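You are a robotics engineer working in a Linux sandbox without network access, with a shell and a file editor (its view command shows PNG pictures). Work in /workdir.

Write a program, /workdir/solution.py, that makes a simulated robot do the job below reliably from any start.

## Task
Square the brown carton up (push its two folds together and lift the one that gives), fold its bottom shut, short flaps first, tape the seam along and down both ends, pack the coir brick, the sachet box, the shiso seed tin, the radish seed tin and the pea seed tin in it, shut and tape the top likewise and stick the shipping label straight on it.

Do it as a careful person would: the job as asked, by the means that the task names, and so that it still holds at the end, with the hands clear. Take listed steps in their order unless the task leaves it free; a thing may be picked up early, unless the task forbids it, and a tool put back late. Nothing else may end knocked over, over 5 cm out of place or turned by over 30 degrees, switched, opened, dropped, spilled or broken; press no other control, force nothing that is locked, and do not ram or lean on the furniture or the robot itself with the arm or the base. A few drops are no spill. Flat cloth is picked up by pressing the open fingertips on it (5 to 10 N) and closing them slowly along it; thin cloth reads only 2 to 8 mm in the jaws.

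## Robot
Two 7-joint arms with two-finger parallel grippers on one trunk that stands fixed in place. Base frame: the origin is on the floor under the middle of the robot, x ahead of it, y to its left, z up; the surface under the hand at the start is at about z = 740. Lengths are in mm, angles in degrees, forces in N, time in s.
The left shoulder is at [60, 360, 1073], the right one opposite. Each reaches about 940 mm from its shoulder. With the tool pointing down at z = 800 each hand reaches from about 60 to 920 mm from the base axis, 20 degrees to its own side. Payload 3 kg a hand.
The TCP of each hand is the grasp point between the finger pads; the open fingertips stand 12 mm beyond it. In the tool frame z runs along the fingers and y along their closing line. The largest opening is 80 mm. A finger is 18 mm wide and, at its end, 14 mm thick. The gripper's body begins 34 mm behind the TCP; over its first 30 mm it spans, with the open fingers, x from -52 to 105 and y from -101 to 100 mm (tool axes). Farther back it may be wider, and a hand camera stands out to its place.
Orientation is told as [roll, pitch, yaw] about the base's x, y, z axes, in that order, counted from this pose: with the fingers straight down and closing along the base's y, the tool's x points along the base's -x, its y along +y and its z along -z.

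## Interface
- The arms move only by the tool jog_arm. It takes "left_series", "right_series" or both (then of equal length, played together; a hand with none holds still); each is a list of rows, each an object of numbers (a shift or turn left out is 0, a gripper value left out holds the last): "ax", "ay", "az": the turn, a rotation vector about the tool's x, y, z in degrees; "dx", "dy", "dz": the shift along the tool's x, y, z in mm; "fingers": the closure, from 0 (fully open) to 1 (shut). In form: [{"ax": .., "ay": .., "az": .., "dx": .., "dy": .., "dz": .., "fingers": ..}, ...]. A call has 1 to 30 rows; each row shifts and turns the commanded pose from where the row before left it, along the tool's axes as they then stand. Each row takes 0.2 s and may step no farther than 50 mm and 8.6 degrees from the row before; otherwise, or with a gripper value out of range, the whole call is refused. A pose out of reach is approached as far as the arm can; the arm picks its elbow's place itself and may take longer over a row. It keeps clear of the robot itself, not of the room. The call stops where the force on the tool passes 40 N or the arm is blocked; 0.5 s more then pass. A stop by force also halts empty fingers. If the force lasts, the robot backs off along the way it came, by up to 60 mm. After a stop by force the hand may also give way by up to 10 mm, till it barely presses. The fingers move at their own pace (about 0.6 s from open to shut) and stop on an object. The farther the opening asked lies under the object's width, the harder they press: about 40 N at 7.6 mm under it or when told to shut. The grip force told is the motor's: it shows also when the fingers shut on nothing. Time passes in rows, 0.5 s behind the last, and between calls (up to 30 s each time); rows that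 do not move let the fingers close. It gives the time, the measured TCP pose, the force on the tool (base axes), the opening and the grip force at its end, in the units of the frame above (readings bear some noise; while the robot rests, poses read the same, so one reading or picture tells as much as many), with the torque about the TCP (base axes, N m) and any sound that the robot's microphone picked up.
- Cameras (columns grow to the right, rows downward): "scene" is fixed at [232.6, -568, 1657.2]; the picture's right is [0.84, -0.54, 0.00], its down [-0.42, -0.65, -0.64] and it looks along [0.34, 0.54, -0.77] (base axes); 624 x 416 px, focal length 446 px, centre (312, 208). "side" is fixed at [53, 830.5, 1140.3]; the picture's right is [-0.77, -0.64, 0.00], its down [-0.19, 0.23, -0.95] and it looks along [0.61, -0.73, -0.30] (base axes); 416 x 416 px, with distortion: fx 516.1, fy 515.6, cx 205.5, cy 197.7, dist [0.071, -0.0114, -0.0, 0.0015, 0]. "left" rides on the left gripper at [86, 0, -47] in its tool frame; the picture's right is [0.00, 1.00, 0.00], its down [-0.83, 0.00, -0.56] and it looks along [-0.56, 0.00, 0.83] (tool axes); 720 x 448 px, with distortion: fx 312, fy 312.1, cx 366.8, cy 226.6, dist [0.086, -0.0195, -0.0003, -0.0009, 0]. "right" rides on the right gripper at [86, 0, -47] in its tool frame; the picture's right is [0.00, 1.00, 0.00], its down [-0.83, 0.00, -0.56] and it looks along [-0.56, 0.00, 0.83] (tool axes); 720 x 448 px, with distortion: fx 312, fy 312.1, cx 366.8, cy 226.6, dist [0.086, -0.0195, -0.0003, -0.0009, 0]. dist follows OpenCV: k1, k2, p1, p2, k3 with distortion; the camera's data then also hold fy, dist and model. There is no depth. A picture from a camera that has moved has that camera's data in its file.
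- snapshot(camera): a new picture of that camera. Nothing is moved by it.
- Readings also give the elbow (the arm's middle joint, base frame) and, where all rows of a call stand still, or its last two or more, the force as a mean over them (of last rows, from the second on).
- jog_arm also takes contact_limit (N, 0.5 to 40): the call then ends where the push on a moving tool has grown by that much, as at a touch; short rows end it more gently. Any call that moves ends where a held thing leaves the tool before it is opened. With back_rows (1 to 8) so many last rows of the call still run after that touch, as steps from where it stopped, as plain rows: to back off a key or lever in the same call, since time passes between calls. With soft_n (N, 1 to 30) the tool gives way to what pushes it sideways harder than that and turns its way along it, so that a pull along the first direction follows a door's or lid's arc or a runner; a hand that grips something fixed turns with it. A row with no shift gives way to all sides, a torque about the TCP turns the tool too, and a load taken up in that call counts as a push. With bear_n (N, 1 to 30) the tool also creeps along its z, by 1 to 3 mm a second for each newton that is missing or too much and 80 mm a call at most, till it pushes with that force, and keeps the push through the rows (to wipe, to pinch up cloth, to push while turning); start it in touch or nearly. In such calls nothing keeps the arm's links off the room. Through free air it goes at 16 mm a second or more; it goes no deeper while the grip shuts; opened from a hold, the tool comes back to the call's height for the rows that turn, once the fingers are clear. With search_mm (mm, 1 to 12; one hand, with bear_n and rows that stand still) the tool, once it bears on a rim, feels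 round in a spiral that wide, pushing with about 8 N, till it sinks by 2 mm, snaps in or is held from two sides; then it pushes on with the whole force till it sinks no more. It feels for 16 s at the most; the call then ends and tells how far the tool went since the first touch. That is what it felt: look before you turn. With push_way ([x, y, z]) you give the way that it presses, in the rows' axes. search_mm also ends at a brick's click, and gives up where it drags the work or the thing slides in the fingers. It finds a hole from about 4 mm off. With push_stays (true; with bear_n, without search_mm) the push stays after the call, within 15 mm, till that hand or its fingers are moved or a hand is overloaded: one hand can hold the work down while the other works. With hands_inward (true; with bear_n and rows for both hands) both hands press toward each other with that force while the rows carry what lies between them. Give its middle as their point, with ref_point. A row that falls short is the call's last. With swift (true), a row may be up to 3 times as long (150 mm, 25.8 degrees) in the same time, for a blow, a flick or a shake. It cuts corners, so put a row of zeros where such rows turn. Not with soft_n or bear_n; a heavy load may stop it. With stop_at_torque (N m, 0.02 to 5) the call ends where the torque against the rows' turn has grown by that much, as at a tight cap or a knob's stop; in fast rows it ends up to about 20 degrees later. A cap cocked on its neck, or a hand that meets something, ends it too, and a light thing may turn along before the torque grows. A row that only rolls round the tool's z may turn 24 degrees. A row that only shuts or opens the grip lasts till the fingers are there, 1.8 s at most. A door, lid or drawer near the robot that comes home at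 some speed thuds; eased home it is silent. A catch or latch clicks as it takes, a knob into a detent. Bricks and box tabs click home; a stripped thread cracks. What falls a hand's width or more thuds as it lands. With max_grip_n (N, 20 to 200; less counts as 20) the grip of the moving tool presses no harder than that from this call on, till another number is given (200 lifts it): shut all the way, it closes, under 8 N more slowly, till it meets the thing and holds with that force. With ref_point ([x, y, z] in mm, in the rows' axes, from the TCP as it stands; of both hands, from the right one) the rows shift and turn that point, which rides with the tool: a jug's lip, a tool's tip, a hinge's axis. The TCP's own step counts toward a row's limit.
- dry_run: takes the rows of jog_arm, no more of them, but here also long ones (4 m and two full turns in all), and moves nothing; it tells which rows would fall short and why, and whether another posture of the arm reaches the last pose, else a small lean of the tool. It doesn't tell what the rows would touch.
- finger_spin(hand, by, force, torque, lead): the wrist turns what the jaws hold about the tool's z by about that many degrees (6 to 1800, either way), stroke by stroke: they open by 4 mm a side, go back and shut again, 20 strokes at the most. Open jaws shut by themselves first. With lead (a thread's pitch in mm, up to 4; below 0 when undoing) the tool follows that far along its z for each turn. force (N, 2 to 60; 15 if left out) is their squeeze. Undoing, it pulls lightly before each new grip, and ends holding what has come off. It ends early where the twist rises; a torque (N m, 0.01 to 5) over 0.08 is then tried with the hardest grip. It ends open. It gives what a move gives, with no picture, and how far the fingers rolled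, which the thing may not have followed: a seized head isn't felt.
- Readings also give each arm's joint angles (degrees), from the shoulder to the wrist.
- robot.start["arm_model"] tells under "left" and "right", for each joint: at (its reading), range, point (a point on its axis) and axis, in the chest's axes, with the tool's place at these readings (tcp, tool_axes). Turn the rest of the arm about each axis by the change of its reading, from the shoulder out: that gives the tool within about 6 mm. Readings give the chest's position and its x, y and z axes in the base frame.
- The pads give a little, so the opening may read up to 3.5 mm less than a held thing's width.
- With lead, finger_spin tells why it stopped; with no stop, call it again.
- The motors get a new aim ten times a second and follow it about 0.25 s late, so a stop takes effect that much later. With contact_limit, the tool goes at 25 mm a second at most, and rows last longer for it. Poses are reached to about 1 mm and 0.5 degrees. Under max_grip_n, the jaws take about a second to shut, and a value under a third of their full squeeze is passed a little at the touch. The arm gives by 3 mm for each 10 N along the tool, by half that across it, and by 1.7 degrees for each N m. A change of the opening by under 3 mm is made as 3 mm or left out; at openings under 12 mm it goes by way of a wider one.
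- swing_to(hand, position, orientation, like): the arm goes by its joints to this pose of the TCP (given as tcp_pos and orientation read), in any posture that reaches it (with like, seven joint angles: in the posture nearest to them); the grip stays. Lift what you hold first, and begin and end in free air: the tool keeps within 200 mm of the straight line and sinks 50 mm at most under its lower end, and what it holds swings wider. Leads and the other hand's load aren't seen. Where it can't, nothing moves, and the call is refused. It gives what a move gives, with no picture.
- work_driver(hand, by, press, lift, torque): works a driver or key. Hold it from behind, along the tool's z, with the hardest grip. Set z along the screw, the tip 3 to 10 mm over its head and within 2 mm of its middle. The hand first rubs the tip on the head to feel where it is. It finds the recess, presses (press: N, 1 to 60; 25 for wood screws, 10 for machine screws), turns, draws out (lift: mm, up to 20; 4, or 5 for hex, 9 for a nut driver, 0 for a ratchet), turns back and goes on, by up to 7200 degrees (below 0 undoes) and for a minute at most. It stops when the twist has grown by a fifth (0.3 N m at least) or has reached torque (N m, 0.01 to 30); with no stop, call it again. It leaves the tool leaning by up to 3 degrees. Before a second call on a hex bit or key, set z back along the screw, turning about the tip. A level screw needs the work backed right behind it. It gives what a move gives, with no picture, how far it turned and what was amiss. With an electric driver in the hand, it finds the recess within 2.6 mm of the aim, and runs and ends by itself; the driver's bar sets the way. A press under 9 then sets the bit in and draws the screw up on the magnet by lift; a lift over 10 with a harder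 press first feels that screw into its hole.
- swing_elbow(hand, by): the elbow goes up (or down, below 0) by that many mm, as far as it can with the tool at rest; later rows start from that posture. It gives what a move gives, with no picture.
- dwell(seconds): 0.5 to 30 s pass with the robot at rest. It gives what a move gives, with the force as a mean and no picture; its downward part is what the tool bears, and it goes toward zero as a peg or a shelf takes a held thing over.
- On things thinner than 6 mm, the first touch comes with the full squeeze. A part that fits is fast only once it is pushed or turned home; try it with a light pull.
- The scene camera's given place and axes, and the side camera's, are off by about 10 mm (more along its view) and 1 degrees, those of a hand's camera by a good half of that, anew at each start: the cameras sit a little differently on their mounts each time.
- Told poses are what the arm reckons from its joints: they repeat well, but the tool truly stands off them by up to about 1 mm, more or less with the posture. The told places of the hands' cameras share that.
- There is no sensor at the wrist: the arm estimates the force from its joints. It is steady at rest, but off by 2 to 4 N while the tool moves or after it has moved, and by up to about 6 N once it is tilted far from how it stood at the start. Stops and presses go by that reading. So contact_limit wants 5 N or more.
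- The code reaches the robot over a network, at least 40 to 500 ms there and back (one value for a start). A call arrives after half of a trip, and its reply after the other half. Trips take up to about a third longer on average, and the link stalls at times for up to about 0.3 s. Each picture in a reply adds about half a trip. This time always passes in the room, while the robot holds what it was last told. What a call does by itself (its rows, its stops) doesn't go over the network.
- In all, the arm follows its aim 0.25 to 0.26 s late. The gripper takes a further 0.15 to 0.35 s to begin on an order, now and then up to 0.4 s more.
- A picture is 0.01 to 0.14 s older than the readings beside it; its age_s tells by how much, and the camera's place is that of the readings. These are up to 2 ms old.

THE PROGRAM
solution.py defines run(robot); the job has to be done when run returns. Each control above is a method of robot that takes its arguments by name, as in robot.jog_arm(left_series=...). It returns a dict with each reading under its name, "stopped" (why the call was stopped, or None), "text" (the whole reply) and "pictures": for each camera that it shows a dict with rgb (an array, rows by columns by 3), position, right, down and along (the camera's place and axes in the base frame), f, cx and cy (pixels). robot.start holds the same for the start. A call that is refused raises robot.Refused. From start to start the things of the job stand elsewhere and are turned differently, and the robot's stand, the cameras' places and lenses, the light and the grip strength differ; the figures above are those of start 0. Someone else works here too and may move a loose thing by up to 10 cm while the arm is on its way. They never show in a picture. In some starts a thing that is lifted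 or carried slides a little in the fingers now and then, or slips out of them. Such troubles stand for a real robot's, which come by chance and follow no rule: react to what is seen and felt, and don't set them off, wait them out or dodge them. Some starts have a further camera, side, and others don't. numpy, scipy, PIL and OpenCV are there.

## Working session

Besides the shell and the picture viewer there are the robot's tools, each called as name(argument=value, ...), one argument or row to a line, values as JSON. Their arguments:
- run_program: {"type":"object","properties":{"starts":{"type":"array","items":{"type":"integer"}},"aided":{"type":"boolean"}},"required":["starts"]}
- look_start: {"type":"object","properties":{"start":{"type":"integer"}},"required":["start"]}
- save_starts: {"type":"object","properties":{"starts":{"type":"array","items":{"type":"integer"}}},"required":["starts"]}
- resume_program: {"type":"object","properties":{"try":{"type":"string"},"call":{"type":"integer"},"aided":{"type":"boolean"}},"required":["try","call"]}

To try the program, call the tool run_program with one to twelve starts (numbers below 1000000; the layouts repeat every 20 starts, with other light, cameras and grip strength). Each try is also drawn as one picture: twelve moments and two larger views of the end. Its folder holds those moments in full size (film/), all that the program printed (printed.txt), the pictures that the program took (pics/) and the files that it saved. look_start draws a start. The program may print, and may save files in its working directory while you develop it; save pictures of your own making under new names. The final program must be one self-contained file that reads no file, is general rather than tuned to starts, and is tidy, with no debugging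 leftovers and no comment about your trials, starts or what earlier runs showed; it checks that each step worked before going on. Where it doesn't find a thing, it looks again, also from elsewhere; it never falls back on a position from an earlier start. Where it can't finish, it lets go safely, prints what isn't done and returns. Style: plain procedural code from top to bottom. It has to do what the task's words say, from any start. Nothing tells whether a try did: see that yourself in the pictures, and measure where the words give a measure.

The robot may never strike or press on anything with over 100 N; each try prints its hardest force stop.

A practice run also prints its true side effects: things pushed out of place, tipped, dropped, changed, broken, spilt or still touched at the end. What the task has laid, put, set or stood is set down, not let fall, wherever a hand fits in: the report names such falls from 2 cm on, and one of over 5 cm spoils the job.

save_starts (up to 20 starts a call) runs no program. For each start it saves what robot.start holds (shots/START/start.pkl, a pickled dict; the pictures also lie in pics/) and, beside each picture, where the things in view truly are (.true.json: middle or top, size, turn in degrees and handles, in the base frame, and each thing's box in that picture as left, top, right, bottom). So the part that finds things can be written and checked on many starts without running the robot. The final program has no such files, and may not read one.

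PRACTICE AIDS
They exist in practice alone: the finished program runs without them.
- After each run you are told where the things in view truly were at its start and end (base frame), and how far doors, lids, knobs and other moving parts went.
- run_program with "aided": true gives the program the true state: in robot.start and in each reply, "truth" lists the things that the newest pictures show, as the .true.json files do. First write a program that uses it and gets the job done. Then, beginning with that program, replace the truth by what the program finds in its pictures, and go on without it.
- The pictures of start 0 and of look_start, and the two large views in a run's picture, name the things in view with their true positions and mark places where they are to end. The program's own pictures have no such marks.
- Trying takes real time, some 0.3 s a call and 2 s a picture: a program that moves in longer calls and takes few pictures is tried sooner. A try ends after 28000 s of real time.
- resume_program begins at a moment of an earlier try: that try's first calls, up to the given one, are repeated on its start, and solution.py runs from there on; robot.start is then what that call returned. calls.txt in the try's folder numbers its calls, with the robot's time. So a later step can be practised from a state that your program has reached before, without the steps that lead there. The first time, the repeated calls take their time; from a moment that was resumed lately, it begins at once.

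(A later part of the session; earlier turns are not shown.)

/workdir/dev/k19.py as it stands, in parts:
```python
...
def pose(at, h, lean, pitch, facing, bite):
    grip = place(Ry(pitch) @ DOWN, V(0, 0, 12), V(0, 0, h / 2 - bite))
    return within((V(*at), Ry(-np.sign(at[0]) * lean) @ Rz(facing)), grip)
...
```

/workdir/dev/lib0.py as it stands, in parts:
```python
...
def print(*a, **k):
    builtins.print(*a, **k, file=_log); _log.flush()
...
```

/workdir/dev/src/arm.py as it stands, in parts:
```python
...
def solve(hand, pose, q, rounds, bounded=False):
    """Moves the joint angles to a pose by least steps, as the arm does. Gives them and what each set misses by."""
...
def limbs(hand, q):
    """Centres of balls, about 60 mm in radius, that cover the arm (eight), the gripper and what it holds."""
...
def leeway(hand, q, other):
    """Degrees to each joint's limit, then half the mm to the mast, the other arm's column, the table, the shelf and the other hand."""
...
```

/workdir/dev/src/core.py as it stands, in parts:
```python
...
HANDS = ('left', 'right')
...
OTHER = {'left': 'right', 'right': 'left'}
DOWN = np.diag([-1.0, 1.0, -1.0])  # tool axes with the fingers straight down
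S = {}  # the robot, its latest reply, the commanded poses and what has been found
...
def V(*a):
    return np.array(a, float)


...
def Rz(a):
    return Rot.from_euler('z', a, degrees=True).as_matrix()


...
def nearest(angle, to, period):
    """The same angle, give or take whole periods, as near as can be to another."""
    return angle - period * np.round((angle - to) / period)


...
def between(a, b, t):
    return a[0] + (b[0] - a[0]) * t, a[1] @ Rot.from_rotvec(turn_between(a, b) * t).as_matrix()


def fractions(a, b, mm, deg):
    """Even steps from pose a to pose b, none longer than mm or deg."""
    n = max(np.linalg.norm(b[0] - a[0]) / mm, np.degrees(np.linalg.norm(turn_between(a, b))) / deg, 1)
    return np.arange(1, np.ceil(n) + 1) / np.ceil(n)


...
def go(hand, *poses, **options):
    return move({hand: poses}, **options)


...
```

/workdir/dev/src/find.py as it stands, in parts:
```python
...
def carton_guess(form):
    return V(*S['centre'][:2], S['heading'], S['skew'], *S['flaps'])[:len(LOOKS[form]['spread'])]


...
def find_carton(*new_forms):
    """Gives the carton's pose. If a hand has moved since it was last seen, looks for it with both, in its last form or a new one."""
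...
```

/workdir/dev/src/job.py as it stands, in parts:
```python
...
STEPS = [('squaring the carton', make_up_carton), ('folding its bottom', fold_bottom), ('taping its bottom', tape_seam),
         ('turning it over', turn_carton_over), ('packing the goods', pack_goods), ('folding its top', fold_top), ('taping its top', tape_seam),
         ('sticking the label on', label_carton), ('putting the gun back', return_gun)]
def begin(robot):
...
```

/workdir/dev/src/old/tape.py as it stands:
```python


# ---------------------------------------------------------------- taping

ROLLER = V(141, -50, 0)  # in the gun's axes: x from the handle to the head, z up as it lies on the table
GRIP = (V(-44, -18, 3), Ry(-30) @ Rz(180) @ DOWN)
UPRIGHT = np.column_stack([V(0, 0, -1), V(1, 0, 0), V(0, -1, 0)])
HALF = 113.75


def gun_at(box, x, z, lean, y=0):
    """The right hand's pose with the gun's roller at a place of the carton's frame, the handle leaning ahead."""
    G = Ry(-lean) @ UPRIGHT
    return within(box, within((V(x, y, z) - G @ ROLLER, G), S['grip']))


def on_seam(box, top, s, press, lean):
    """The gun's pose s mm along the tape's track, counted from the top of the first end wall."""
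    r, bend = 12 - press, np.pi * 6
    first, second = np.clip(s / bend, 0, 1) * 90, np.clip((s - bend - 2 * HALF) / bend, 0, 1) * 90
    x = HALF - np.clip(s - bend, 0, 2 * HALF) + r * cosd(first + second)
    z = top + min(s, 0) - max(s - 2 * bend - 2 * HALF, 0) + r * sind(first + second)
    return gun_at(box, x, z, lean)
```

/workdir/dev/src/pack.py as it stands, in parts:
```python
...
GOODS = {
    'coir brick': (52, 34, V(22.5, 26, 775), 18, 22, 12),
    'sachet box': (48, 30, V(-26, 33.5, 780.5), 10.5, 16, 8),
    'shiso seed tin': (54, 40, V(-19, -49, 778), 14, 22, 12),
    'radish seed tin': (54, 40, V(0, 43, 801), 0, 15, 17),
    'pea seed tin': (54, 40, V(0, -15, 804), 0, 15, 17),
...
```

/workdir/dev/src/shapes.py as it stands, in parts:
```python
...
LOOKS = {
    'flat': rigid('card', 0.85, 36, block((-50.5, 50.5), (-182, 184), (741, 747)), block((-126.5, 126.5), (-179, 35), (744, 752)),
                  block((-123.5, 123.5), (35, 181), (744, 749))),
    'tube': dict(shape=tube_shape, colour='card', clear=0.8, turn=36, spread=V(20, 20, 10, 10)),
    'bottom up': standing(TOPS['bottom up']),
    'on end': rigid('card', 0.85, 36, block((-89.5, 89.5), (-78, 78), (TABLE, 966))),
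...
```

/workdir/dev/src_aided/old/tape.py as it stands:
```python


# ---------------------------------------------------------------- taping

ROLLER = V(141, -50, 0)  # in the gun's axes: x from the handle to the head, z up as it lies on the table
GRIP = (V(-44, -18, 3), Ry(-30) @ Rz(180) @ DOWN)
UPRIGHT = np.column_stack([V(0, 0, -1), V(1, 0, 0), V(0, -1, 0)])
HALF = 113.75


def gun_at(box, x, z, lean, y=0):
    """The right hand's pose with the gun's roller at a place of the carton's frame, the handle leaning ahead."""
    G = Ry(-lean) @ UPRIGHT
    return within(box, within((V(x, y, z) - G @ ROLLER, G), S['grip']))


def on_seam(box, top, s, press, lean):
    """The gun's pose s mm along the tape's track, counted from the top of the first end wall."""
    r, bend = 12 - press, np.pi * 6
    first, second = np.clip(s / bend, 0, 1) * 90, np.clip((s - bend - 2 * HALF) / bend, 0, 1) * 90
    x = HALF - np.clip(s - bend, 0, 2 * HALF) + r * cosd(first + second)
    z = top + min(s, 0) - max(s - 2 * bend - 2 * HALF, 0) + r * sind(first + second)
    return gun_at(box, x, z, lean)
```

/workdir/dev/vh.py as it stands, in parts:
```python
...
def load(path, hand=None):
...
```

```bash
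cd /workdir/dev; cat > kin.py <<'EOF'
# whole job on a kinematic stand-in: python3 kin.py layouts [NAME=value ...]
import sys, pickle, inspect, os, warnings, collections
os.environ['OMP_NUM_THREADS'] = '1'; os.environ['OPENBLAS_NUM_THREADS'] = '1'; warnings.simplefilter('ignore')
from multiprocessing import Pool
def one(arg):
    s, sets = arg
    G = {}
    for f in 'core arm see fit shapes find hold square carry flaps tape pack label job'.split(): exec(compile(open('/workdir/dev/src/%s.py' % f).read(), f, 'exec'), G)
    exec(compile(open('/workdir/dev/kin_stub.py').read(), 'stub', 'exec'), G)
    for a in sets: exec(a, G)
    return G['simulate'](s)
if __name__ == '__main__':
    L = pickle.load(open('/workdir/dev/layouts.pkl', 'rb'))
    ss = sorted(L) if sys.argv[1] == 'all' else eval('[%s]' % sys.argv[1])
    with Pool(2) as p:
        for out in p.imap(one, [(s, sys.argv[2:]) for s in ss]): print(out, flush=True)
EOF
cat > kin_stub.py <<'EOF'
import pickle, inspect, collections, os
LIMITS = ['q1', 'q2', 'q3', 'q4', 'q5', 'q6', 'q7', 'ms', 'co', 'tb', 'sh', 'aa', 'jp', 'AA']
START = pickle.load(open('/workdir/shots/0/start.pkl', 'rb'))
NCALL = [0]; SHOW = 7; W = {}; LOG = collections.OrderedDict(); COUNT = collections.Counter(); STAGE = ['']; NEAR = {}
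UPTO = 99
class Fake:
    Refused = ValueError
    def __init__(self):
        self.q = {h: np.array(START[h + '_joint angles'], float) for h in HANDS}
        self.start = START
    def reply(self, text=''):
        r = dict(stopped=None, text=text, clock=0)
        for h in HANDS:
            p, R = self.pose[h]
            r.update({h + '_tcp_pos': p, h + '_orientation': Rot.from_matrix(R @ DOWN).as_euler('xyz', degrees=True), h + '_joint angles': self.q[h], h + '_force': V(0, 0, 0), h + '_gripper_width': 50, h + '_grasp_force': 40})
        return r
    def note(self, hands, miss):
        f, names = sys._getframe(2), []
        while f: names.append(f.f_code.co_name); f = f.f_back
        who = next(n for n in names if n not in ('act', 'move', 'go', 'both', 'ready', 'ready_both', 'prepare', 'withdraw', 'work_flaps', 'carry', 'swing', '<genexpr>', 'set_opening', 'settle', 'approach'))
        balls = {h: limbs(h, self.q[h][None])[0] for h in HANDS}
        apart = np.linalg.norm(balls['left'][:6, None] - balls['right'][None, :6], axis=2).min()
        for h in hands:
            l = np.r_[leeway(h, self.q[h][None], self.pose[OTHER[h]])[0], -miss[h] if miss[h] > 3 else 99, (apart - 150) / 2]
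            key = (STAGE[0], who[:9], h[0])
            if l.min() < LOG.get(key, (999,))[0]: LOG[key] = (l.min(), LIMITS[l.argmin()])
    def jog_arm(self, **k):
        NCALL[0] += 1
        hands = [h for h in HANDS if h + '_series' in k]
        for i in range(len(k[hands[0] + '_series'])):
            miss = {}
            for h in hands:
                r = k[h + '_series'][i]; p, R = self.pose[h]
                self.pose[h] = p + R @ V(*[r.get(a, 0) for a in ('dx', 'dy', 'dz')]), R @ Rot.from_rotvec(np.radians([r.get(a, 0) for a in ('ax', 'ay', 'az')])).as_matrix()
                q, m = solve(h, self.pose[h], self.q[h][None], 3); self.q[h], miss[h] = q[0], m[0]
            if i % 3 == 0 or i == len(k[hands[0] + '_series']) - 1: self.note(hands, miss)
        return self.reply()
    def swing_to(self, hand, position, orientation, like):
        COUNT[hand] += 1; self.q[hand] = np.array(like)
        self.pose[hand] = V(*position), Rot.from_euler('xyz', orientation, degrees=True).as_matrix() @ DOWN
        return self.reply()
    def dwell(self, seconds): return self.reply()
import sys
def nothing(*a, **k): pass
snap = table_grey = make_sure_of_carton = nothing
def holds(*a): return True
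def calibrate(hand, names, guess, views): return views
def shows_in_carton(*a): return True
TRUE = {}
def locate(thing, guess, views, reach=0):
    name = [n for n in LOOKS if LOOKS[n] is thing]
    return 1, TRUE[name[0]].copy() if name else guess
def locate_carton(form, views, reach):
    if 'flat' in TRUE: return 1, TRUE.pop('flat'), 'flat'
    return (1 if form == TRUE['form'] else 0), carton_guess(form), form
def after(name, then):
    f = globals()[name]
    def wrapper(*a, **k):
        r = f(*a, **k); then(*a, **k); return r
    globals()[name] = wrapper
for _n, _f in ('square_up', 'tube'), ('stand_bottom_up', 'bottom up'), ('stand_on_end', 'on end'), ('stand_upright', 'upright'):
    after(_n, lambda _f=_f: (TRUE.update(form=_f), S.update(flaps=np.zeros(4))))
after('tape_half', lambda: TRUE.update(taped=True))
after('swivel', lambda *a, **k: k.get('by_ends') and TRUE.update(taped=False))
after('open_top', lambda: TRUE.update(taped=False))
after('stick_label', lambda: TRUE.update(labelled=True))
_drag = drag_gun
def drag_gun(to):
    global find
    f, n = find, [0]
    def find(hand, name, guess, views, reach=0):
        n[0] += 1
        if n[0] == 2: TRUE['tape gun'] = to.copy()
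        f(hand, name, guess, views)
    NEAR.setdefault('drag', (to - S['at']['tape gun']).round().tolist())
    _drag(to); find = f
def half_is_taped(): find_carton(); return TRUE['taped']
def is_labelled(): find_carton(); return TRUE['labelled']
def feel_for(pose_at, toward): go('right', pose_at(0)); return 0
def simulate(s):
    W.update(pickle.load(open('/workdir/dev/layouts.pkl', 'rb'))[s])
    fig = lambda n, o=0: V(*W[n]['centre'][:2], nearest(W[n]['yaw'] + o, 0, 180))
    TRUE.update({n: fig(n) for n in [*GOODS, 'picking board']}, form='flat', taped=False, labelled=False, label=fig('shipping label', 90))
    TRUE['tape gun'] = V(*W['red tape gun']['centre'][:2], W['red tape gun']['yaw'])
    c = fig('brown carton', 90); TRUE['flat'] = c + Rz(c[2]) @ V(0, -75, 0)
    gun = TRUE['tape gun'].copy()
    robot = Fake(); begin(robot); robot.pose = {h: S[h] for h in HANDS}
    for k, (what, step) in enumerate(STEPS[:UPTO]):
        STAGE[0] = str(k); step()
    return '%d L%s G%s %s spot %s sw %s: ' % (s, S['at']['label'][:2].astype(int), gun.astype(int), NEAR, S['spot'][:2].astype(int), list(COUNT.values())) + ', '.join('%s/%s/%s %.0f%s' % (*k, *v) for k, v in LOG.items() if v[0] < SHOW)
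EOF
time python3 kin.py 13,7 2>&1 | tail -20; cat /workdir/runs/101_start33/log.txt | cut -c1-220 | tail -60
```

```text
13 L[ 487 -461] G[ 455 -300   10] {'drag': [-6.0, 8.0, -4.0]} spot [502 -20] sw [39, 62]: 2/find_cart/r 3q4, 2/tape_half/r 2q4, 2/take/r 5q4, 2/follow/r 4q4, 2/put_back/r 1q4, 3/find_cart/r 6q4, 6/tape_half/r 2q4, 6/follow/r 6q4, 6/roll_tape/r 4q6, 6/put_back/r 1q4, 6/find_cart/r 2q4, 7/stick_lab/l -1q1
7 L[ 472 -400] G[ 455 -250   10] {'drag': [-12.0, 16.0, -8.0]} spot [487  38] sw [47, 81]: 0/square_up/r -12jp, 2/find_cart/r -40q1, 2/tape_half/r 3q4, 2/take/r 7q4, 2/follow/r 6q4, 2/put_back/r -30q1, 4/pack/l 1q1, 6/tape_half/r 3q4, 6/roll_tape/r -1q6, 6/put_back/r -6jp, 6/find_cart/r 4q4
#0 survey t=0
 #7 found tape gun q 1.04 [ 452.2 -297.9   10. ] err [-2.8  2.1 -0. ]
 #7 found label q 1.02 [ 485.7 -457.    -4.4] err [-1.3  4.   0.6]
 #40 low flat 0.61
 #40 carton flat [391.2 -35.5 -10.6] true [401.0, 47.0, 742.0] -98.0/0 
 #40 calibrated [-8.  -6.3 -7.1 -0.1  0.1 -0.7] 0.49
 #40 found coir brick q 1.15 [394.2 395.7  34.6] err [-0.8 -1.3  0.6]
 #40 found sachet box q 1.05 [467.6 275.9  27.4] err [-0.4 -1.1  0.4]
 #40 found shiso seed tin q 0.98 [560.  306.5  -0.2] err [ 0.  -0.5  0. ]
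 #40 found radish seed tin q 1.10 [511.9 384.9   0.5] err [-0.1 -0.1  0. ]
 #40 found pea seed tin q 1.07 [463.4 463.7   0.4] err [-0.6 -0.3  0. ]
 #40 calibrated [-2.3  1.6 -2.5 -0.2 -0.2  0.2] 0.53
 #40 found tape gun q 0.97 [ 454.9 -300.4    9.9] err [-0.1 -0.4 -0.1]
 #40 found label q 1.04 [ 487.4 -461.4   -4.6] err [ 0.4 -0.4  0.4]
 #40 found picking board q 1.11 [470.  360.   31.5] err [-1.  -1.   0.5]
#51 low tube 0.06
#51 carton flat [389.8 -26.8  -8. ] true [401.0, 47.0, 742.0] -98.0/0 
#51 square_up t=76
 #51 lay_sheet_straight t=76
 #69 carton flat [468.8 -12.3   0.1] true [470.0, 63.0, 742.0] -90.0/0 
#92 low flat 0.16
#92 carton tube [469.7  47.7  -0.1  15.6] true [470.0, 110.0, 848.0] -90.0/73 
#92 stand_bottom_up t=154
#124 low tube 0.33
#124 carton bottom up [501.3 -20.4  -0.1   0.3  -3.5  -5.2   0.2  -0. ] true [502.0, 57.0, 866.0] 180.0/90 
#124 swivel -50 t=209
#144 carton bottom up [502.1 -20.7 -51.4  12.5   2.3   1.   -1.8  -0.4] true [571.0, 13.0, 866.0] 130.0/90 
#144 splay_flaps slice(0, 2, None) -90 t=242
#164 carton bottom up [501.4 -21.5 -59.6   0.9 -49.8 -49.3  -2.7  -2.1] true [569.0, 16.0, 866.0] 121.0/90 baB=-50 frB=-50
#164 fold_short_flaps t=282
#181 carton bottom up [502.  -22.6 -59.6   0.9 -49.9 -49.4  88.   88. ] true [569.0, 15.0, 866.0] 121.0/90 baB=-50 frB=-50 leB=85 riB=87
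#181 raise_flaps slice(0, 2, None) 90 t=314
#200 carton bottom up [501.4 -23.7 -60.1   0.3  43.5  46.1  87.9  88. ] true [568.0, 14.0, 866.0] 120.0/90 baB=46 frB=43 leB=87 riB=87
#200 tape_half t=353
 #200 drag_gun t=353
  #208 found tape gun q 1.02 [ 454.6 -300.2   10. ] err [-0.4 -0.2 -0. ]
  #215 found tape gun q 1.01 [ 449.6 -293.2    5.9] err [-0.4 -0.2 -0.1]
 #224 carton bottom up [501.3 -23.5 -60.    0.4  43.6  46.1  87.9  88. ] true [568.0, 14.0, 866.0] 120.0/90 baB=46 frB=43 leB=87 riB=87
 #224 swivel -50 t=386
 #245 carton bottom up [502.6 -20.9 -50.4   0.4  43.5  45.7  87.9  88.3] true [562.0, 28.0, 866.0] 130.0/90 baB=45 frB=43 leB=87 riB=87
 #251 tight right 2/3
 #257 ["right hand out of reach, approached as far as the arm can: row 1 (row 1: the arm would meet the robot's body; short by 9.0 mm and 0.0 degrees)"]
 #257 TROUBLE a hand fell short of its aim [('tape_half', 1196), ('approach', 644), ('go', 179), ('move', 172)] L [475.1  12.4 924.6] [-0.2 -1.8 17.1] R [ 407.2 -315.6  996.2] [-1.9  0.4 -0.5]
#258 let_go t=440
 #259 ["right hand out of reach, approached as far as the arm can: row 1 (row 1: the arm would meet the robot's body; short by 9.0 mm and 0.0 degrees)"]
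 #259 TROUBLE a hand fell short of its aim [('let_go', 798), ('move', 172)] L [473.5  13.1 938.3] [ 0.1 -3.1  3.6] R [ 405.9 -315.8  998.3] [-1.3  0.  -0.9]
#269 carton bottom up [500.   47.7 -54.5   0.6  52.6  53.7  87.9  88.3] true [564.0, 92.0, 866.0] 126.0/90 baB=53 frB=53 leB=88 riB=88
#269 tape_half t=453
 #269 swivel -50 t=453
 #289 carton bottom up [466.7  21.8 -50.4   0.7  52.4  52.8  88.1  88.3] true [527.0, 70.0, 866.0] 130.0/90 baB=53 frB=53 leB=88 riB=88
 #289 swivel -50 t=483
 #309 carton bottom up [468.   20.7 -50.3   0.7  52.5  53.   88.1  88.3] true [528.0, 69.0, 866.0] 130.0/90 baB=53 frB=53 leB=88 riB=88
 #309 swivel -50 t=513
 #327 carton bottom up [468.4  20.1 -50.4   0.6  52.5  52.9  88.1  88.3] true [528.0, 69.0, 866.0] 130.0/90 baB=53 frB=53 leB=88 riB=88
 #327 swivel -50 t=541
 #345 carton bottom up [475.1  12.3 -50.3   0.2  52.5  52.8  88.3  88.3] true [535.0, 61.0, 866.0] 130.0/90 baB=53 frB=53 leB=88 riB=88
#345 END t=569 cpu 38
real	0m36.089s
user	1m1.883s
sys	0m4.615s
```

```bash
cd /workdir/dev; time python3 kin.py all 2>&1 | tail -20
```

```text
0 L[ 639 -457] G[ 574 -287    9] {} spot [550 -15] sw [33, 20]: 6/swivel/l 4AA, 6/swivel/r 4AA
1 L[ 512 -456] G[ 544 -280   10] {'drag': [-15.0, 20.0, -10.0]} spot [527  12] sw [58, 40]: 2/find_cart/r -113jp, 2/put_back/r -54jp, 3/stand_upr/r -9jp, 4/follow/l -4jp, 6/roll_tape/r 5q6, 6/put_back/r -55jp, 6/find_cart/r -66jp, 7/stick_lab/l 3q1
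2 L[ 523 -452] G[ 500 -290   13] {'drag': [-12.0, 16.0, -8.0]} spot [538  -2] sw [52, 64]: 1/fold_shor/r -3jp, 4/pack/l -9jp, 6/put_back/r -6jp, 6/find_cart/r 7q4, 6/swivel/l -4jp, 7/lay_label/r -7jp
3 L[ 662 -518] G[ 651 -331   13] {'drag': [-6.0, 8.0, -4.0]} spot [562 -51] sw [11, 45]: 1/swivel/r -4jp, 6/tape_half/l -6jp, 6/roll_tape/r -9q6, 6/put_back/r -211q7, 6/find_cart/r -191q7, 7/lay_label/r -29jp
4 L[ 533 -408] G[ 468 -244   12] {} spot [548  28] sw [29, 52]: 0/survey/l 3q4, 2/tape_half/r 6q4, 2/put_back/r 5q4, 2/find_cart/r 5q4, 3/find_cart/r -3jp, 6/tape_half/r 6q4, 6/roll_tape/r 7q6, 6/put_back/r -5jp, 6/find_cart/r 4q4
5 L[ 483 -409] G[ 498 -236   11] {'drag': [-15.0, 20.0, -10.0]} spot [498  56] sw [45, 50]: 0/square_up/r -7jp, 2/find_cart/r 5q4, 2/put_back/r -10q6, 6/put_back/r -3jp
6 L[ 648 -407] G[ 630 -236    8] {'drag': [-6.0, 8.0, -4.0]} spot [550  44] sw [33, 22]: 0/square_up/r -4jp, 1/swivel/r -10jp, 2/put_back/r -10jp, 3/swivel/l -4jp, 3/find_cart/r -3jp, 5/raise_fla/r -4jp, 6/swivel/l -15jp, 7/lay_label/r -30jp
7 L[ 472 -400] G[ 455 -250   10] {'drag': [-12.0, 16.0, -8.0]} spot [487  38] sw [47, 81]: 0/square_up/r -12jp, 2/find_cart/r -40q1, 2/tape_half/r 3q4, 2/take/r 7q4, 2/follow/r 6q4, 2/put_back/r -30q1, 4/pack/l 1q1, 6/tape_half/r 3q4, 6/roll_tape/r -1q6, 6/put_back/r -6jp, 6/find_cart/r 4q4
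8 L[ 622 -500] G[ 605 -350   10] {'drag': [-12.0, 16.0, -8.0]} spot [550 -62] sw [29, 23]: 1/swivel/r -4jp, 2/find_cart/r -84jp, 2/put_back/r -59jp, 4/pack/l -14q1, 4/follow/l -6q1, 4/find_cart/l 1q1, 6/put_back/r -109jp, 7/peel_labe/r -28jp
9 L[ 522 -550] G[ 505 -400   10] {'drag': [-12.0, 16.0, -8.0]} spot [ 537 -112] sw [35, 62]: 0/square_up/l -6jp, 1/find_cart/r 7q4, 3/find_cart/r 7q4, 4/pack/l -10jp, 5/find_cart/l -5jp
10 L[ 700 -362] G[ 620 -154   10] {} spot [600 118] sw [16, 4]: 2/take/r -5jp, 2/put_back/r -7jp, 2/find_cart/r -9q6, 3/swivel/r -5jp, 6/take/r -5jp, 6/roll_tape/r -0q6, 6/put_back/r -11jp, 6/swivel/l -36jp, 7/peel_labe/r -8jp, 7/stick_lab/l 7q1
11 L[ 660 -506] G[ 607 -323   13] {} spot [560 -51] sw [37, 17]: 0/square_up/r -3jp, 2/put_back/r -57jp, 3/swivel/l -11jp
12 L[ 622 -550] G[ 591 -386    9] {'drag': [-6.0, 8.0, -4.0]} spot [ 550 -106] sw [33, 28]: 2/find_cart/r -42q3, 2/find_cart/l -5jp, 2/put_back/r -28jp, 6/find_cart/l -16jp, 7/lay_label/r -14jp
13 L[ 487 -461] G[ 455 -300   10] {'drag': [-6.0, 8.0, -4.0]} spot [502 -20] sw [39, 62]: 2/find_cart/r 3q4, 2/tape_half/r 2q4, 2/take/r 5q4, 2/follow/r 4q4, 2/put_back/r 1q4, 3/find_cart/r 6q4, 6/tape_half/r 2q4, 6/follow/r 6q4, 6/roll_tape/r 4q6, 6/put_back/r 1q4, 6/find_cart/r 2q4, 7/stick_lab/l -1q1
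14 L[ 672 -456] G[ 598 -289   10] {} spot [572 -17] sw [28, 24]: 2/tape_half/l -5jp, 2/put_back/r -13jp, 5/raise_fla/r -5jp, 6/put_back/r -12jp
15 L[ 621 -471] G[ 550 -280   13] {} spot [550  -8] sw [40, 24]: 4/pack/l -5jp, 6/follow/r -10jp, 6/put_back/r -20q6, 6/find_cart/r -8q6
16 L[ 622 -400] G[ 605 -250   10] {'drag': [-12.0, 16.0, -8.0]} spot [550  38] sw [25, 25]: 1/swivel/r -11jp, 2/find_cart/r -41jp, 2/put_back/r -67jp, 7/swivel/l -4jp, 7/lay_label/r -11jp, 7/stick_lab/l 5q1
17 L[ 551 -453] G[ 490 -287    9] {} spot [550 -15] sw [38, 45]: 0/survey/l 3q4, 2/put_back/r -22q6, 2/find_cart/r -6q6, 3/swivel/r 7q5, 4/pack/l -12q1, 4/follow/l -1q1, 4/find_cart/l 6q1
18 L[ 621 -508] G[ 601 -327    9] {} spot [550 -55] sw [32, 24]: 2/put_back/r -30jp, 7/lay_label/r -9jp
19 L[ 572 -450] G[ 528 -284   14] {'drag': [-3.0, 4.0, -2.0]} spot [550  -8] sw [35, 20]: 2/find_cart/l -4jp, 6/put_back/r -22q6, 6/find_cart/r -11q6
real	3m6.815s
user	5m40.418s
sys	0m15.310s
```

```bash
cd /workdir/dev; cat >> kin_stub.py <<'EOF'
def verbose(stage, whos, hand='right'):
    np.set_printoptions(precision=0, suppress=True, linewidth=200)
    old = Fake.note
    def note(self, hands, miss):
        f, names = sys._getframe(1), []
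        while f: names.append(f.f_code.co_name); f = f.f_back
        w = [n for n in names if n in whos]
        if STAGE[0] == stage and w and hand in hands: print(w[0], self.pose[hand][0], self.q[hand], '%.0f' % miss[hand])
        old(self, hands, miss)
    Fake.note = note
EOF
python3 kin.py 1 "UPTO=3" "verbose('2', ['take','follow','roll_tape','put_back'])" 2>&1 | head -90; python3 -c "
import pickle; s=pickle.load(open('/workdir/shots/0/start.pkl','rb')); print(s['arm_model']['right']['range'])"
```

```text
take [ 485. -278.  850.] [ 103.  -35. -105.  152. -119.   31.  -80.] 0
take [ 485. -278.  817.] [ 109.  -41. -112.  150. -126.   34.  -77.] 0
take [ 485. -278.  811.] [ 110.  -42. -113.  150. -127.   35.  -76.] 0
take [ 485. -278.  791.] [ 112.  -45. -117.  149. -131.   37.  -75.] 0
take [ 485. -278.  772.] [ 115.  -48. -120.  148. -134.   39.  -74.] 0
take [ 485. -278.  772.] [ 115.  -48. -120.  148. -134.   39.  -74.] 0
take [ 485. -278.  772.] [ 115.  -48. -120.  148. -134.   39.  -74.] 0
take [ 485. -278.  772.] [ 115.  -48. -120.  148. -134.   39.  -74.] 0
take [ 485. -278.  779.] [ 114.  -47. -119.  148. -133.   39.  -74.] 0
take [ 485. -278.  792.] [ 112.  -45. -117.  149. -130.   37.  -75.] 0
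follow [ 485. -278.  819.] [ 109.  -40. -112.  150. -125.   34.  -77.] 0
follow [ 485. -278.  872.] [  98.  -30.  -99.  153. -113.   26.  -82.] 0
follow [ 491. -281.  883.] [  96.  -27.  -96.  153. -108.   28.  -80.] 0
follow [ 510. -289.  914.] [ 91. -24. -84. 151. -90.  35. -75.] 0
follow [ 528. -298.  946.] [ 90. -22. -78. 146. -76.  46. -69.] 0
follow [ 546. -306.  977.] [ 93. -19. -77. 139. -62.  56. -63.] 0
follow [ 565. -314. 1009.] [101. -12. -85. 130. -48.  64. -59.] 0
follow [ 577. -320. 1030.] [ 117.  -10. -100.  123.  -41.   71.  -54.] 0
follow [ 585. -316. 1030.] [ 118.  -13. -102.  120.  -39.   72.  -53.] 0
follow [ 607. -305. 1030.] [ 119.  -21. -104.  115.  -31.   71.  -48.] 0
follow [ 630. -294. 1030.] [ 118.  -28. -105.  111.  -23.   67.  -44.] 0
follow [ 653. -283. 1029.] [ 116.  -34. -105.  111.  -15.   60.  -39.] 0
follow [ 675. -272. 1029.] [ 115.  -41. -104.  111.   -8.   51.  -36.] 0
follow [ 698. -260. 1029.] [ 113.  -49. -103.  114.   -1.   39.  -34.] 0
follow [ 721. -249. 1029.] [ 113.  -59. -101.  116.    5.   26.  -33.] 0
follow [ 736. -242. 1029.] [114. -67. -99. 117.   9.  16. -34.] 0
roll_tape [ 733. -238. 1022.] [114. -67. -99. 118.   8.  15. -35.] 0
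roll_tape [ 723. -227. 1002.] [ 115.  -69. -100.  120.    8.   12.  -36.] 0
roll_tape [ 717. -219.  989.] [ 115.  -70. -101.  121.    8.   10.  -37.] 0
roll_tape [ 708. -208.  989.] [ 116.  -70. -100.  123.    8.    8.  -37.] 0
roll_tape [ 708. -208.  984.] [ 116.  -70. -101.  123.    8.    8.  -37.] 0
roll_tape [ 708. -208.  971.] [ 116.  -72. -102.  123.    7.    7.  -38.] 0
roll_tape [ 708. -208.  963.] [ 116.  -73. -102.  123.    7.    7.  -39.] 0
roll_tape [ 708. -208.  968.] [ 116.  -72. -102.  123.    7.    7.  -39.] 0
roll_tape [ 708. -208.  982.] [ 116.  -71. -101.  123.    8.    8.  -37.] 0
roll_tape [ 708. -208.  997.] [ 115.  -69. -100.  123.    8.    8.  -36.] 0
roll_tape [ 708. -208. 1012.] [115. -68. -99. 123.   9.   9. -35.] 0
roll_tape [ 708. -208. 1017.] [115. -67. -98. 123.   9.   9. -35.] 0
roll_tape [ 712. -213. 1020.] [114. -67. -98. 122.   9.  10. -34.] 0
roll_tape [ 709. -210. 1038.] [114. -64. -97. 123.   8.   9. -34.] 0
roll_tape [ 699. -198. 1060.] [113. -59. -95. 126.   8.   6. -33.] 0
roll_tape [ 689. -186. 1082.] [113. -54. -93. 128.   7.   4. -33.] 0
roll_tape [ 673. -167. 1094.] [113. -49. -91. 131.   7.  -0. -32.] 0
roll_tape [ 657. -148. 1106.] [113. -43. -89. 133.   6.  -4. -31.] 0
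roll_tape [ 652. -142. 1110.] [112. -41. -88. 134.   6.  -5. -31.] 0
roll_tape [ 652. -142. 1094.] [114. -42. -91. 135.   6.  -7. -32.] 0
roll_tape [ 655. -146. 1094.] [114. -43. -91. 134.   6.  -6. -33.] 0
roll_tape [ 644. -133. 1094.] [115. -42. -90. 136.   6.  -8. -32.] 0
roll_tape [ 633. -119. 1094.] [115. -40. -89. 137.   7. -10. -31.] 0
roll_tape [ 622. -106. 1094.] [116. -39. -89. 138.   8. -12. -30.] 0
roll_tape [ 611.  -93. 1094.] [117. -38. -88. 140.   9. -13. -29.] 0
roll_tape [ 600.  -80. 1094.] [118. -37. -87. 141.  10. -15. -28.] 0
roll_tape [ 589.  -67. 1094.] [120. -36. -87. 141.  11. -17. -27.] 0
roll_tape [ 578.  -54. 1094.] [121. -34. -86. 142.  12. -18. -26.] 0
roll_tape [ 580.  -56. 1108.] [118. -33. -83. 142.  12. -16. -25.] 0
roll_tape [ 600.  -80. 1122.] [114. -36. -82. 139.  11. -11. -26.] 0
roll_tape [ 629. -114. 1122.] [112. -41. -84. 136.  10.  -6. -27.] 0
roll_tape [ 657. -147. 1123.] [111. -46. -86. 132.   9.   0. -29.] 0
roll_tape [ 666. -159. 1123.] [111. -47. -87. 131.   9.   2. -29.] 0
put_back [ 680. -175. 1104.] [112. -51. -90. 129.   9.   4. -31.] 0
put_back [ 722. -225. 1048.] [114. -63. -97. 121.   9.  12. -34.] 0
put_back [ 721. -249. 1029.] [ 114.  -58. -101.  116.    6.   26.  -34.] 0
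put_back [ 698. -260. 1029.] [ 114.  -48. -103.  114.   -0.   39.  -34.] 0
put_back [ 675. -272. 1029.] [ 115.  -41. -104.  112.   -7.   51.  -37.] 0
put_back [ 653. -283. 1029.] [ 117.  -34. -105.  111.  -15.   60.  -40.] 0
put_back [ 630. -294. 1030.] [ 118.  -27. -106.  112.  -22.   66.  -44.] 0
put_back [ 607. -305. 1030.] [ 119.  -20. -105.  115.  -30.   70.  -48.] 0
put_back [ 600. -309. 1030.] [ 119.  -18. -104.  116.  -33.   71.  -50.] 0
put_back [ 577. -320. 1030.] [ 117.   -9. -101.  123.  -40.   71.  -55.] 0
put_back [ 559. -312.  998.] [ 119.   10. -106.  136.  -29.   47.  -76.] 6
put_back [ 540. -303.  967.] [ 125.   13. -113.  146.  -31.   30.  -88.] 0
put_back [ 522. -295.  935.] [ 122.   13. -113.  153.  -42.   14.  -94.] 0
put_back [ 503. -286.  904.] [ 99.  16. -95. 156. -61.  -4. -92.] 0
put_back [ 485. -278.  872.] [  83.   35.  -82.  157.  -61.  -33. -102.] 0
put_back [ 485. -278.  790.] [  72.   53.  -63.  155.  -42.  -46. -106.] 0
put_back [ 485. -278.  787.] [  71.   54.  -62.  154.  -41.  -47. -106.] 0
put_back [ 485. -278.  778.] [  71.   56.  -61.  154.  -40.  -48. -106.] 0
put_back [ 485. -278.  772.] [  70.   57.  -60.  153.  -39.  -48. -106.] 0
put_back [ 485. -278.  772.] [  70.   57.  -60.  153.  -39.  -48. -106.] 0
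put_back [ 485. -278.  795.] [  72.   52.  -63.  155.  -43.  -46. -106.] 0
put_back [ 485. -278.  895.] [  89.   27.  -89.  157.  -66.  -25. -102.] 0
put_back [ 485. -278.  972.] [ 159.    2. -162.  151. -104.    6.  -73.] 37
take [ 485. -278.  850.] [ 103.  -35. -105.  152. -119.   30.  -80.] 0
take [ 485. -278.  817.] [ 109.  -40. -112.  150. -126.   34.  -76.] 0
take [ 485. -278.  811.] [ 110.  -41. -113.  150. -127.   35.  -76.] 0
take [ 485. -278.  791.] [ 113.  -45. -117.  149. -131.   37.  -74.] 0
take [ 485. -278.  772.] [ 115.  -48. -120.  147. -134.   39.  -73.] 0
take [ 485. -278.  772.] [ 115.  -48. -120.  147. -134.   39.  -73.] 0
take [ 485. -278.  772.] [ 115.  -48. -120.  147. -134.   39.  -73.] 0
take [ 485. -278.  772.] [ 115.  -48. -120.  147. -134.   39.  -73.] 0
[[-164.0, 164.0], [-99.0, 99.0], [-164.0, 164.0], [6.0, 174.0], [-164.0, 164.0], [-33.0, 179.0], [-209.0, 119.0]]
```

```bash
cd /workdir/dev; cat src_aided/tape.py | head -120
```

```text
# ---------------------------------------------------------------- taping

# The gun's axes: x from the handle to the head, z up as it lies on the table.
ROLL, ROLLER = V(36, 9.5, 0), V(141, -50, 0)
TAIL = (V(-128, -18, 2), Ry(20) @ DOWN)
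GRIP = (V(-44, -18, 3), Ry(-30) @ Rz(180) @ DOWN)
ON_ITS_HEAD = np.column_stack([V(0, 0, -1), V(1, 0, 0), V(0, -1, 0)])


def gun_at(box, x, z, lean):
    """The right hand's pose with the gun's roller over the carton's middle line and the handle leaning outward."""
    G = Ry(lean) @ ON_ITS_HEAD
    return within(box, within((V(x, 0, z) - G @ ROLLER, G), S['grip']))


def drag_gun(gun, to):
    """Slides the gun over the table by the end of its handle."""
    first, last = within(gun, TAIL), within(to, TAIL)
    ready('right', [shifted(first, V(0, 0, 250)), first, last, shifted(last, V(0, 0, 100))])
    go('right', shifted(first, V(0, 0, 50)), opening=44)
    go('right', first, mm=10)
    set_opening(['right'], 0)
    go('right', last, mm=8, deg=3)
    set_opening(['right'], 44)
    go('right', shifted(last, V(0, 0, 50)), shifted(last, V(0, 0, 250)))
    S['gun'] = to


def clear_of_feeder(gun):
    """The nearest place for the gun at which the hand that takes it keeps off the labels and their feeder."""
    for step in range(13):
        turn = np.clip(-heading_of(gun), -2 * step, 2 * step)
        moved = gun[0] + step * V(-3, 4, 0), Rz(turn) @ gun[1]
        x, y, _ = within(moved, (V(-44, -120, 0), np.eye(3)))[0] - S['label']
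        if y > 68 or x < -62 or (y > 50 and x < -38):
            break
    return moved if step else None


def press_on(hand, poses, push):
    """Steps through the poses till the hand pushes that much harder. Gives the number of the pose reached."""
    for i, pose in enumerate(poses):
        go(hand, pose, pose, pose, pose, mm=5)
        if i == 1:
            free = force(hand)
        if i > 1 and (free - force(hand)) @ unit(push) > np.linalg.norm(push):
            return i
    raise Trouble('the %s hand touched nothing' % hand)


def hold_pose(box, above):
    return within(box, place(Ry(-10) @ DOWN, V(9, 0, 12), V(-50, 0, S['top'] + above)))


def hold_shut(box):
    """Presses both long flaps down with the open fingers of the left hand."""
    ready('left', [hold_pose(box, 120), hold_pose(box, -8)]); shot('left', 'hold%03d' % NCALL[0])
    go('left', hold_pose(box, 80), hold_pose(box, 20), opening=80, mm=8)
    go('left', hold_pose(box, -7.5), opening=64, mm=4); settle(); watch('held')


def roll_tape(box):
    """Rolls tape on to the end wall, from below up to its edge, and on along the seam past its middle."""
    top, wall = S['top'], HALF_LENGTH + 12
    gaps = np.arange(9, -10, -1.5)
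    gap = gaps[press_on('right', [gun_at(box, wall + gap, top - 30, 48) for gap in gaps], box[1] @ V(-2.5, 0, 0))]
    gb('wall %.1f' % gap, box)
    go('right', gun_at(box, wall + gap - 3, top - 30, 48), mm=2); settle(); gb('pressed', box)
    go('right', gun_at(box, wall + gap - 3, top - 56, 48), mm=5); gb('low', box)
    go('right', gun_at(box, wall + gap - 3, top - 2, 48), mm=5); gb('high', box)
    go('right', gun_at(box, wall + gap + 10, top + 5, 48), gun_at(box, wall, top + 28, 34), gun_at(box, 105, top + 28, 20), mm=10, deg=4)
    gaps = np.arange(9, -10, -1.5)
    gap = gaps[press_on('right', [gun_at(box, 105, top + 12 + gap, 20) for gap in gaps], V(0, 0, -2.5))]
    gb('top %.1f' % gap, box)
    go('right', gun_at(box, 105, top + 12 + gap - 3, 20), mm=2); settle(); gb('pressed', box)
    go('right', gun_at(box, 110, top + 12 + gap - 3, 20), gun_at(box, -10, top + 12 + gap - 3, 20), mm=6); gb('end', box)
    go('right', gun_at(box, -5, top + 40, 20), gun_at(box, 100, top + 60, 30), mm=15, deg=4); gb('off', box)


def tape_half():
    """Holds the flaps shut with the left hand and tapes the half of the seam that lies to the right, and its end wall."""
    box, top = set_carton(WORKING), S['top']
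    gun = find_gun()
    if clear_of_feeder(gun):
        drag_gun(gun, clear_of_feeder(gun))
        gun = find_gun()
    S['grip'] = GRIP
    pick = within(gun, GRIP)
    way = [shifted(pick, V(0, 0, 100)), (V(box[0][0] + 50, gun[0][1] - 60, 1030), Rz(-90) @ GRIP[1]), gun_at(box, 170, top + 10, 48)]
    stroke = [gun_at(box, 130, top - 56, 48), gun_at(box, 130, top, 48), gun_at(box, 105, top + 12, 20), gun_at(box, -10, top + 12, 20)]
    hold_shut(box)
    S['load']['right'] = [GRIP[1].T @ (at - GRIP[0]) for at in (V(36, 10, 0), V(115, -35, 0))]
    ready('right', [shifted(pick, V(0, 0, 250)), pick] + way + stroke)
    go('right', shifted(pick, V(0, 0, 110)), opening=44); shot('right', 'gunnear%03d' % NCALL[0])
    go('right', shifted(pick, V(0, 0, 45)))
    go('right', pick, mm=6)
    set_opening(['right'], 0); settle(); shot('right', 'grip%03d' % NCALL[0]); gb('gripped', box); trace('grip', S['reply']['right_grasp_force'])
    go('right', shifted(pick, V(0, 0, 20)), mm=8)
    go('right', *way, mm=30, deg=6); shot('right', 'near%03d' % NCALL[0]); gb('near', box)
    go('right', gun_at(box, 140, top - 30, 48), mm=10)
    roll_tape(box)
    go('right', *way[::-1], shifted(pick, V(0, 0, 15)), mm=30, deg=6); shot('right', 'back%03d' % NCALL[0]); gb('back', box)
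    go('right', pick, mm=3, contact_limit=12)
    set_opening(['right'], 44)
    S['load']['right'] = []
    go('right', shifted(pick, V(0, 0, 45)), shifted(pick, V(0, 0, 250)))
    go('left', hold_pose(box, 30), mm=8)
    go('left', hold_pose(box, 120)); shot('left', 'tape%03d' % NCALL[0]); shot('right', 'wall%03d' % NCALL[0])


def tape_seam():
    tape_half(); mark('half')
    swivel(find_carton(), WORKING + 90)
    swivel(find_carton(), WORKING, by_ends=True); mark('round')
    tape_half(); mark('taped')
```

```bash
cd /workdir/dev; python3 - <<'EOF'
s = open('kin_stub.py').read()
s = s.replace("""                q, m = solve(h, self.pose[h], self.q[h][None], 3); self.q[h], miss[h] = q[0], m[0]
""", """                q = self.q[h][None]
                for t in fractions((p, R), self.pose[h], 10, 2): q, m = solve(h, between((p, R), self.pose[h], t), q, 1)
                q, m = solve(h, self.pose[h], q, 2)
                if m[0] > 3: q, m = solve(h, self.pose[h], q, 4)
                self.q[h], miss[h] = q[0], m[0]
""")
open('kin_stub.py', 'w').write(s)
EOF
time python3 kin.py all 2>&1 | tail -20
```

```text
0 L[ 639 -457] G[ 574 -287    9] {} spot [550 -15] sw [41, 23]: 
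1 L[ 512 -456] G[ 544 -280   10] {'drag': [-15.0, 20.0, -10.0]} spot [527  12] sw [52, 41]: 6/roll_tape/r 5q6, 7/stick_lab/l 3q1
2 L[ 523 -452] G[ 500 -290   13] {'drag': [-12.0, 16.0, -8.0]} spot [538  -2] sw [49, 64]: 
3 L[ 662 -518] G[ 651 -331   13] {'drag': [-6.0, 8.0, -4.0]} spot [562 -51] sw [16, 34]: 
4 L[ 533 -408] G[ 468 -244   12] {} spot [548  28] sw [42, 51]: 0/survey/l 3q4, 2/tape_half/r 6q4, 2/put_back/r 6q4, 2/find_cart/r 6q4, 4/pack/l -8q1, 4/follow/l 6q1, 6/tape_half/r 6q4, 6/roll_tape/r 6q6, 6/put_back/r 6q4, 6/find_cart/r 6q4, 7/stick_lab/l 5q1
5 L[ 483 -409] G[ 498 -236   11] {'drag': [-15.0, 20.0, -10.0]} spot [498  56] sw [46, 67]: 2/find_cart/r -39q1, 2/put_back/r -26q1, 4/pack/l -1q1, 6/roll_tape/r -0q6, 6/put_back/r -26q1, 6/find_cart/r -39q1
6 L[ 648 -407] G[ 630 -236    8] {'drag': [-6.0, 8.0, -4.0]} spot [550  44] sw [27, 27]: 
7 L[ 472 -400] G[ 455 -250   10] {'drag': [-12.0, 16.0, -8.0]} spot [487  38] sw [48, 75]: 2/find_cart/r -33q1, 2/tape_half/r 3q4, 2/take/r 6q4, 2/follow/r 5q4, 2/put_back/r -26q1, 6/tape_half/r 3q4, 6/follow/r 7q4, 6/roll_tape/r 0q6, 6/put_back/r 3q4, 6/find_cart/r 4q4
8 L[ 622 -500] G[ 605 -350   10] {'drag': [-12.0, 16.0, -8.0]} spot [550 -62] sw [28, 29]: 2/put_back/r -8q6, 4/pack/l -16q1, 4/follow/l -9q1, 4/find_cart/l -3q1
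9 L[ 522 -550] G[ 505 -400   10] {'drag': [-12.0, 16.0, -8.0]} spot [ 537 -112] sw [35, 57]: 1/find_cart/r 7q4, 2/roll_tape/r 7q2, 3/find_cart/r 7q4
10 L[ 700 -362] G[ 620 -154   10] {} spot [600 118] sw [14, 7]: 2/put_back/r -0q6, 6/roll_tape/r 1q6
11 L[ 660 -506] G[ 607 -323   13] {} spot [560 -51] sw [36, 26]: 
12 L[ 622 -550] G[ 591 -386    9] {'drag': [-6.0, 8.0, -4.0]} spot [ 550 -106] sw [25, 19]: 
13 L[ 487 -461] G[ 455 -300   10] {'drag': [-6.0, 8.0, -4.0]} spot [502 -20] sw [40, 60]: 2/find_cart/r 3q4, 2/tape_half/r 2q4, 2/take/r 5q4, 2/follow/r 4q4, 2/roll_tape/r 5q2, 2/feel_for/r 7q2, 2/put_back/r 1q4, 3/find_cart/r 7q4, 6/tape_half/r 2q4, 6/take/r 7q4, 6/follow/r 5q4, 6/roll_tape/r 3q6, 6/put_back/r 1q4, 6/find_cart/r 3q4, 7/stick_lab/l -1q1
14 L[ 672 -456] G[ 598 -289   10] {} spot [572 -17] sw [18, 28]: 
15 L[ 621 -471] G[ 550 -280   13] {} spot [550  -8] sw [31, 26]: 
16 L[ 622 -400] G[ 605 -250   10] {'drag': [-12.0, 16.0, -8.0]} spot [550  38] sw [34, 20]: 7/stick_lab/l 5q1
17 L[ 551 -453] G[ 490 -287    9] {} spot [550 -15] sw [36, 38]: 0/survey/l 3q4
18 L[ 621 -508] G[ 601 -327    9] {} spot [550 -55] sw [27, 27]: 7/swivel/l 6AA, 7/swivel/r 6AA
19 L[ 572 -450] G[ 528 -284   14] {'drag': [-3.0, 4.0, -2.0]} spot [550  -8] sw [26, 21]: 
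real	3m39.772s
user	6m46.334s
sys	0m17.204s
```

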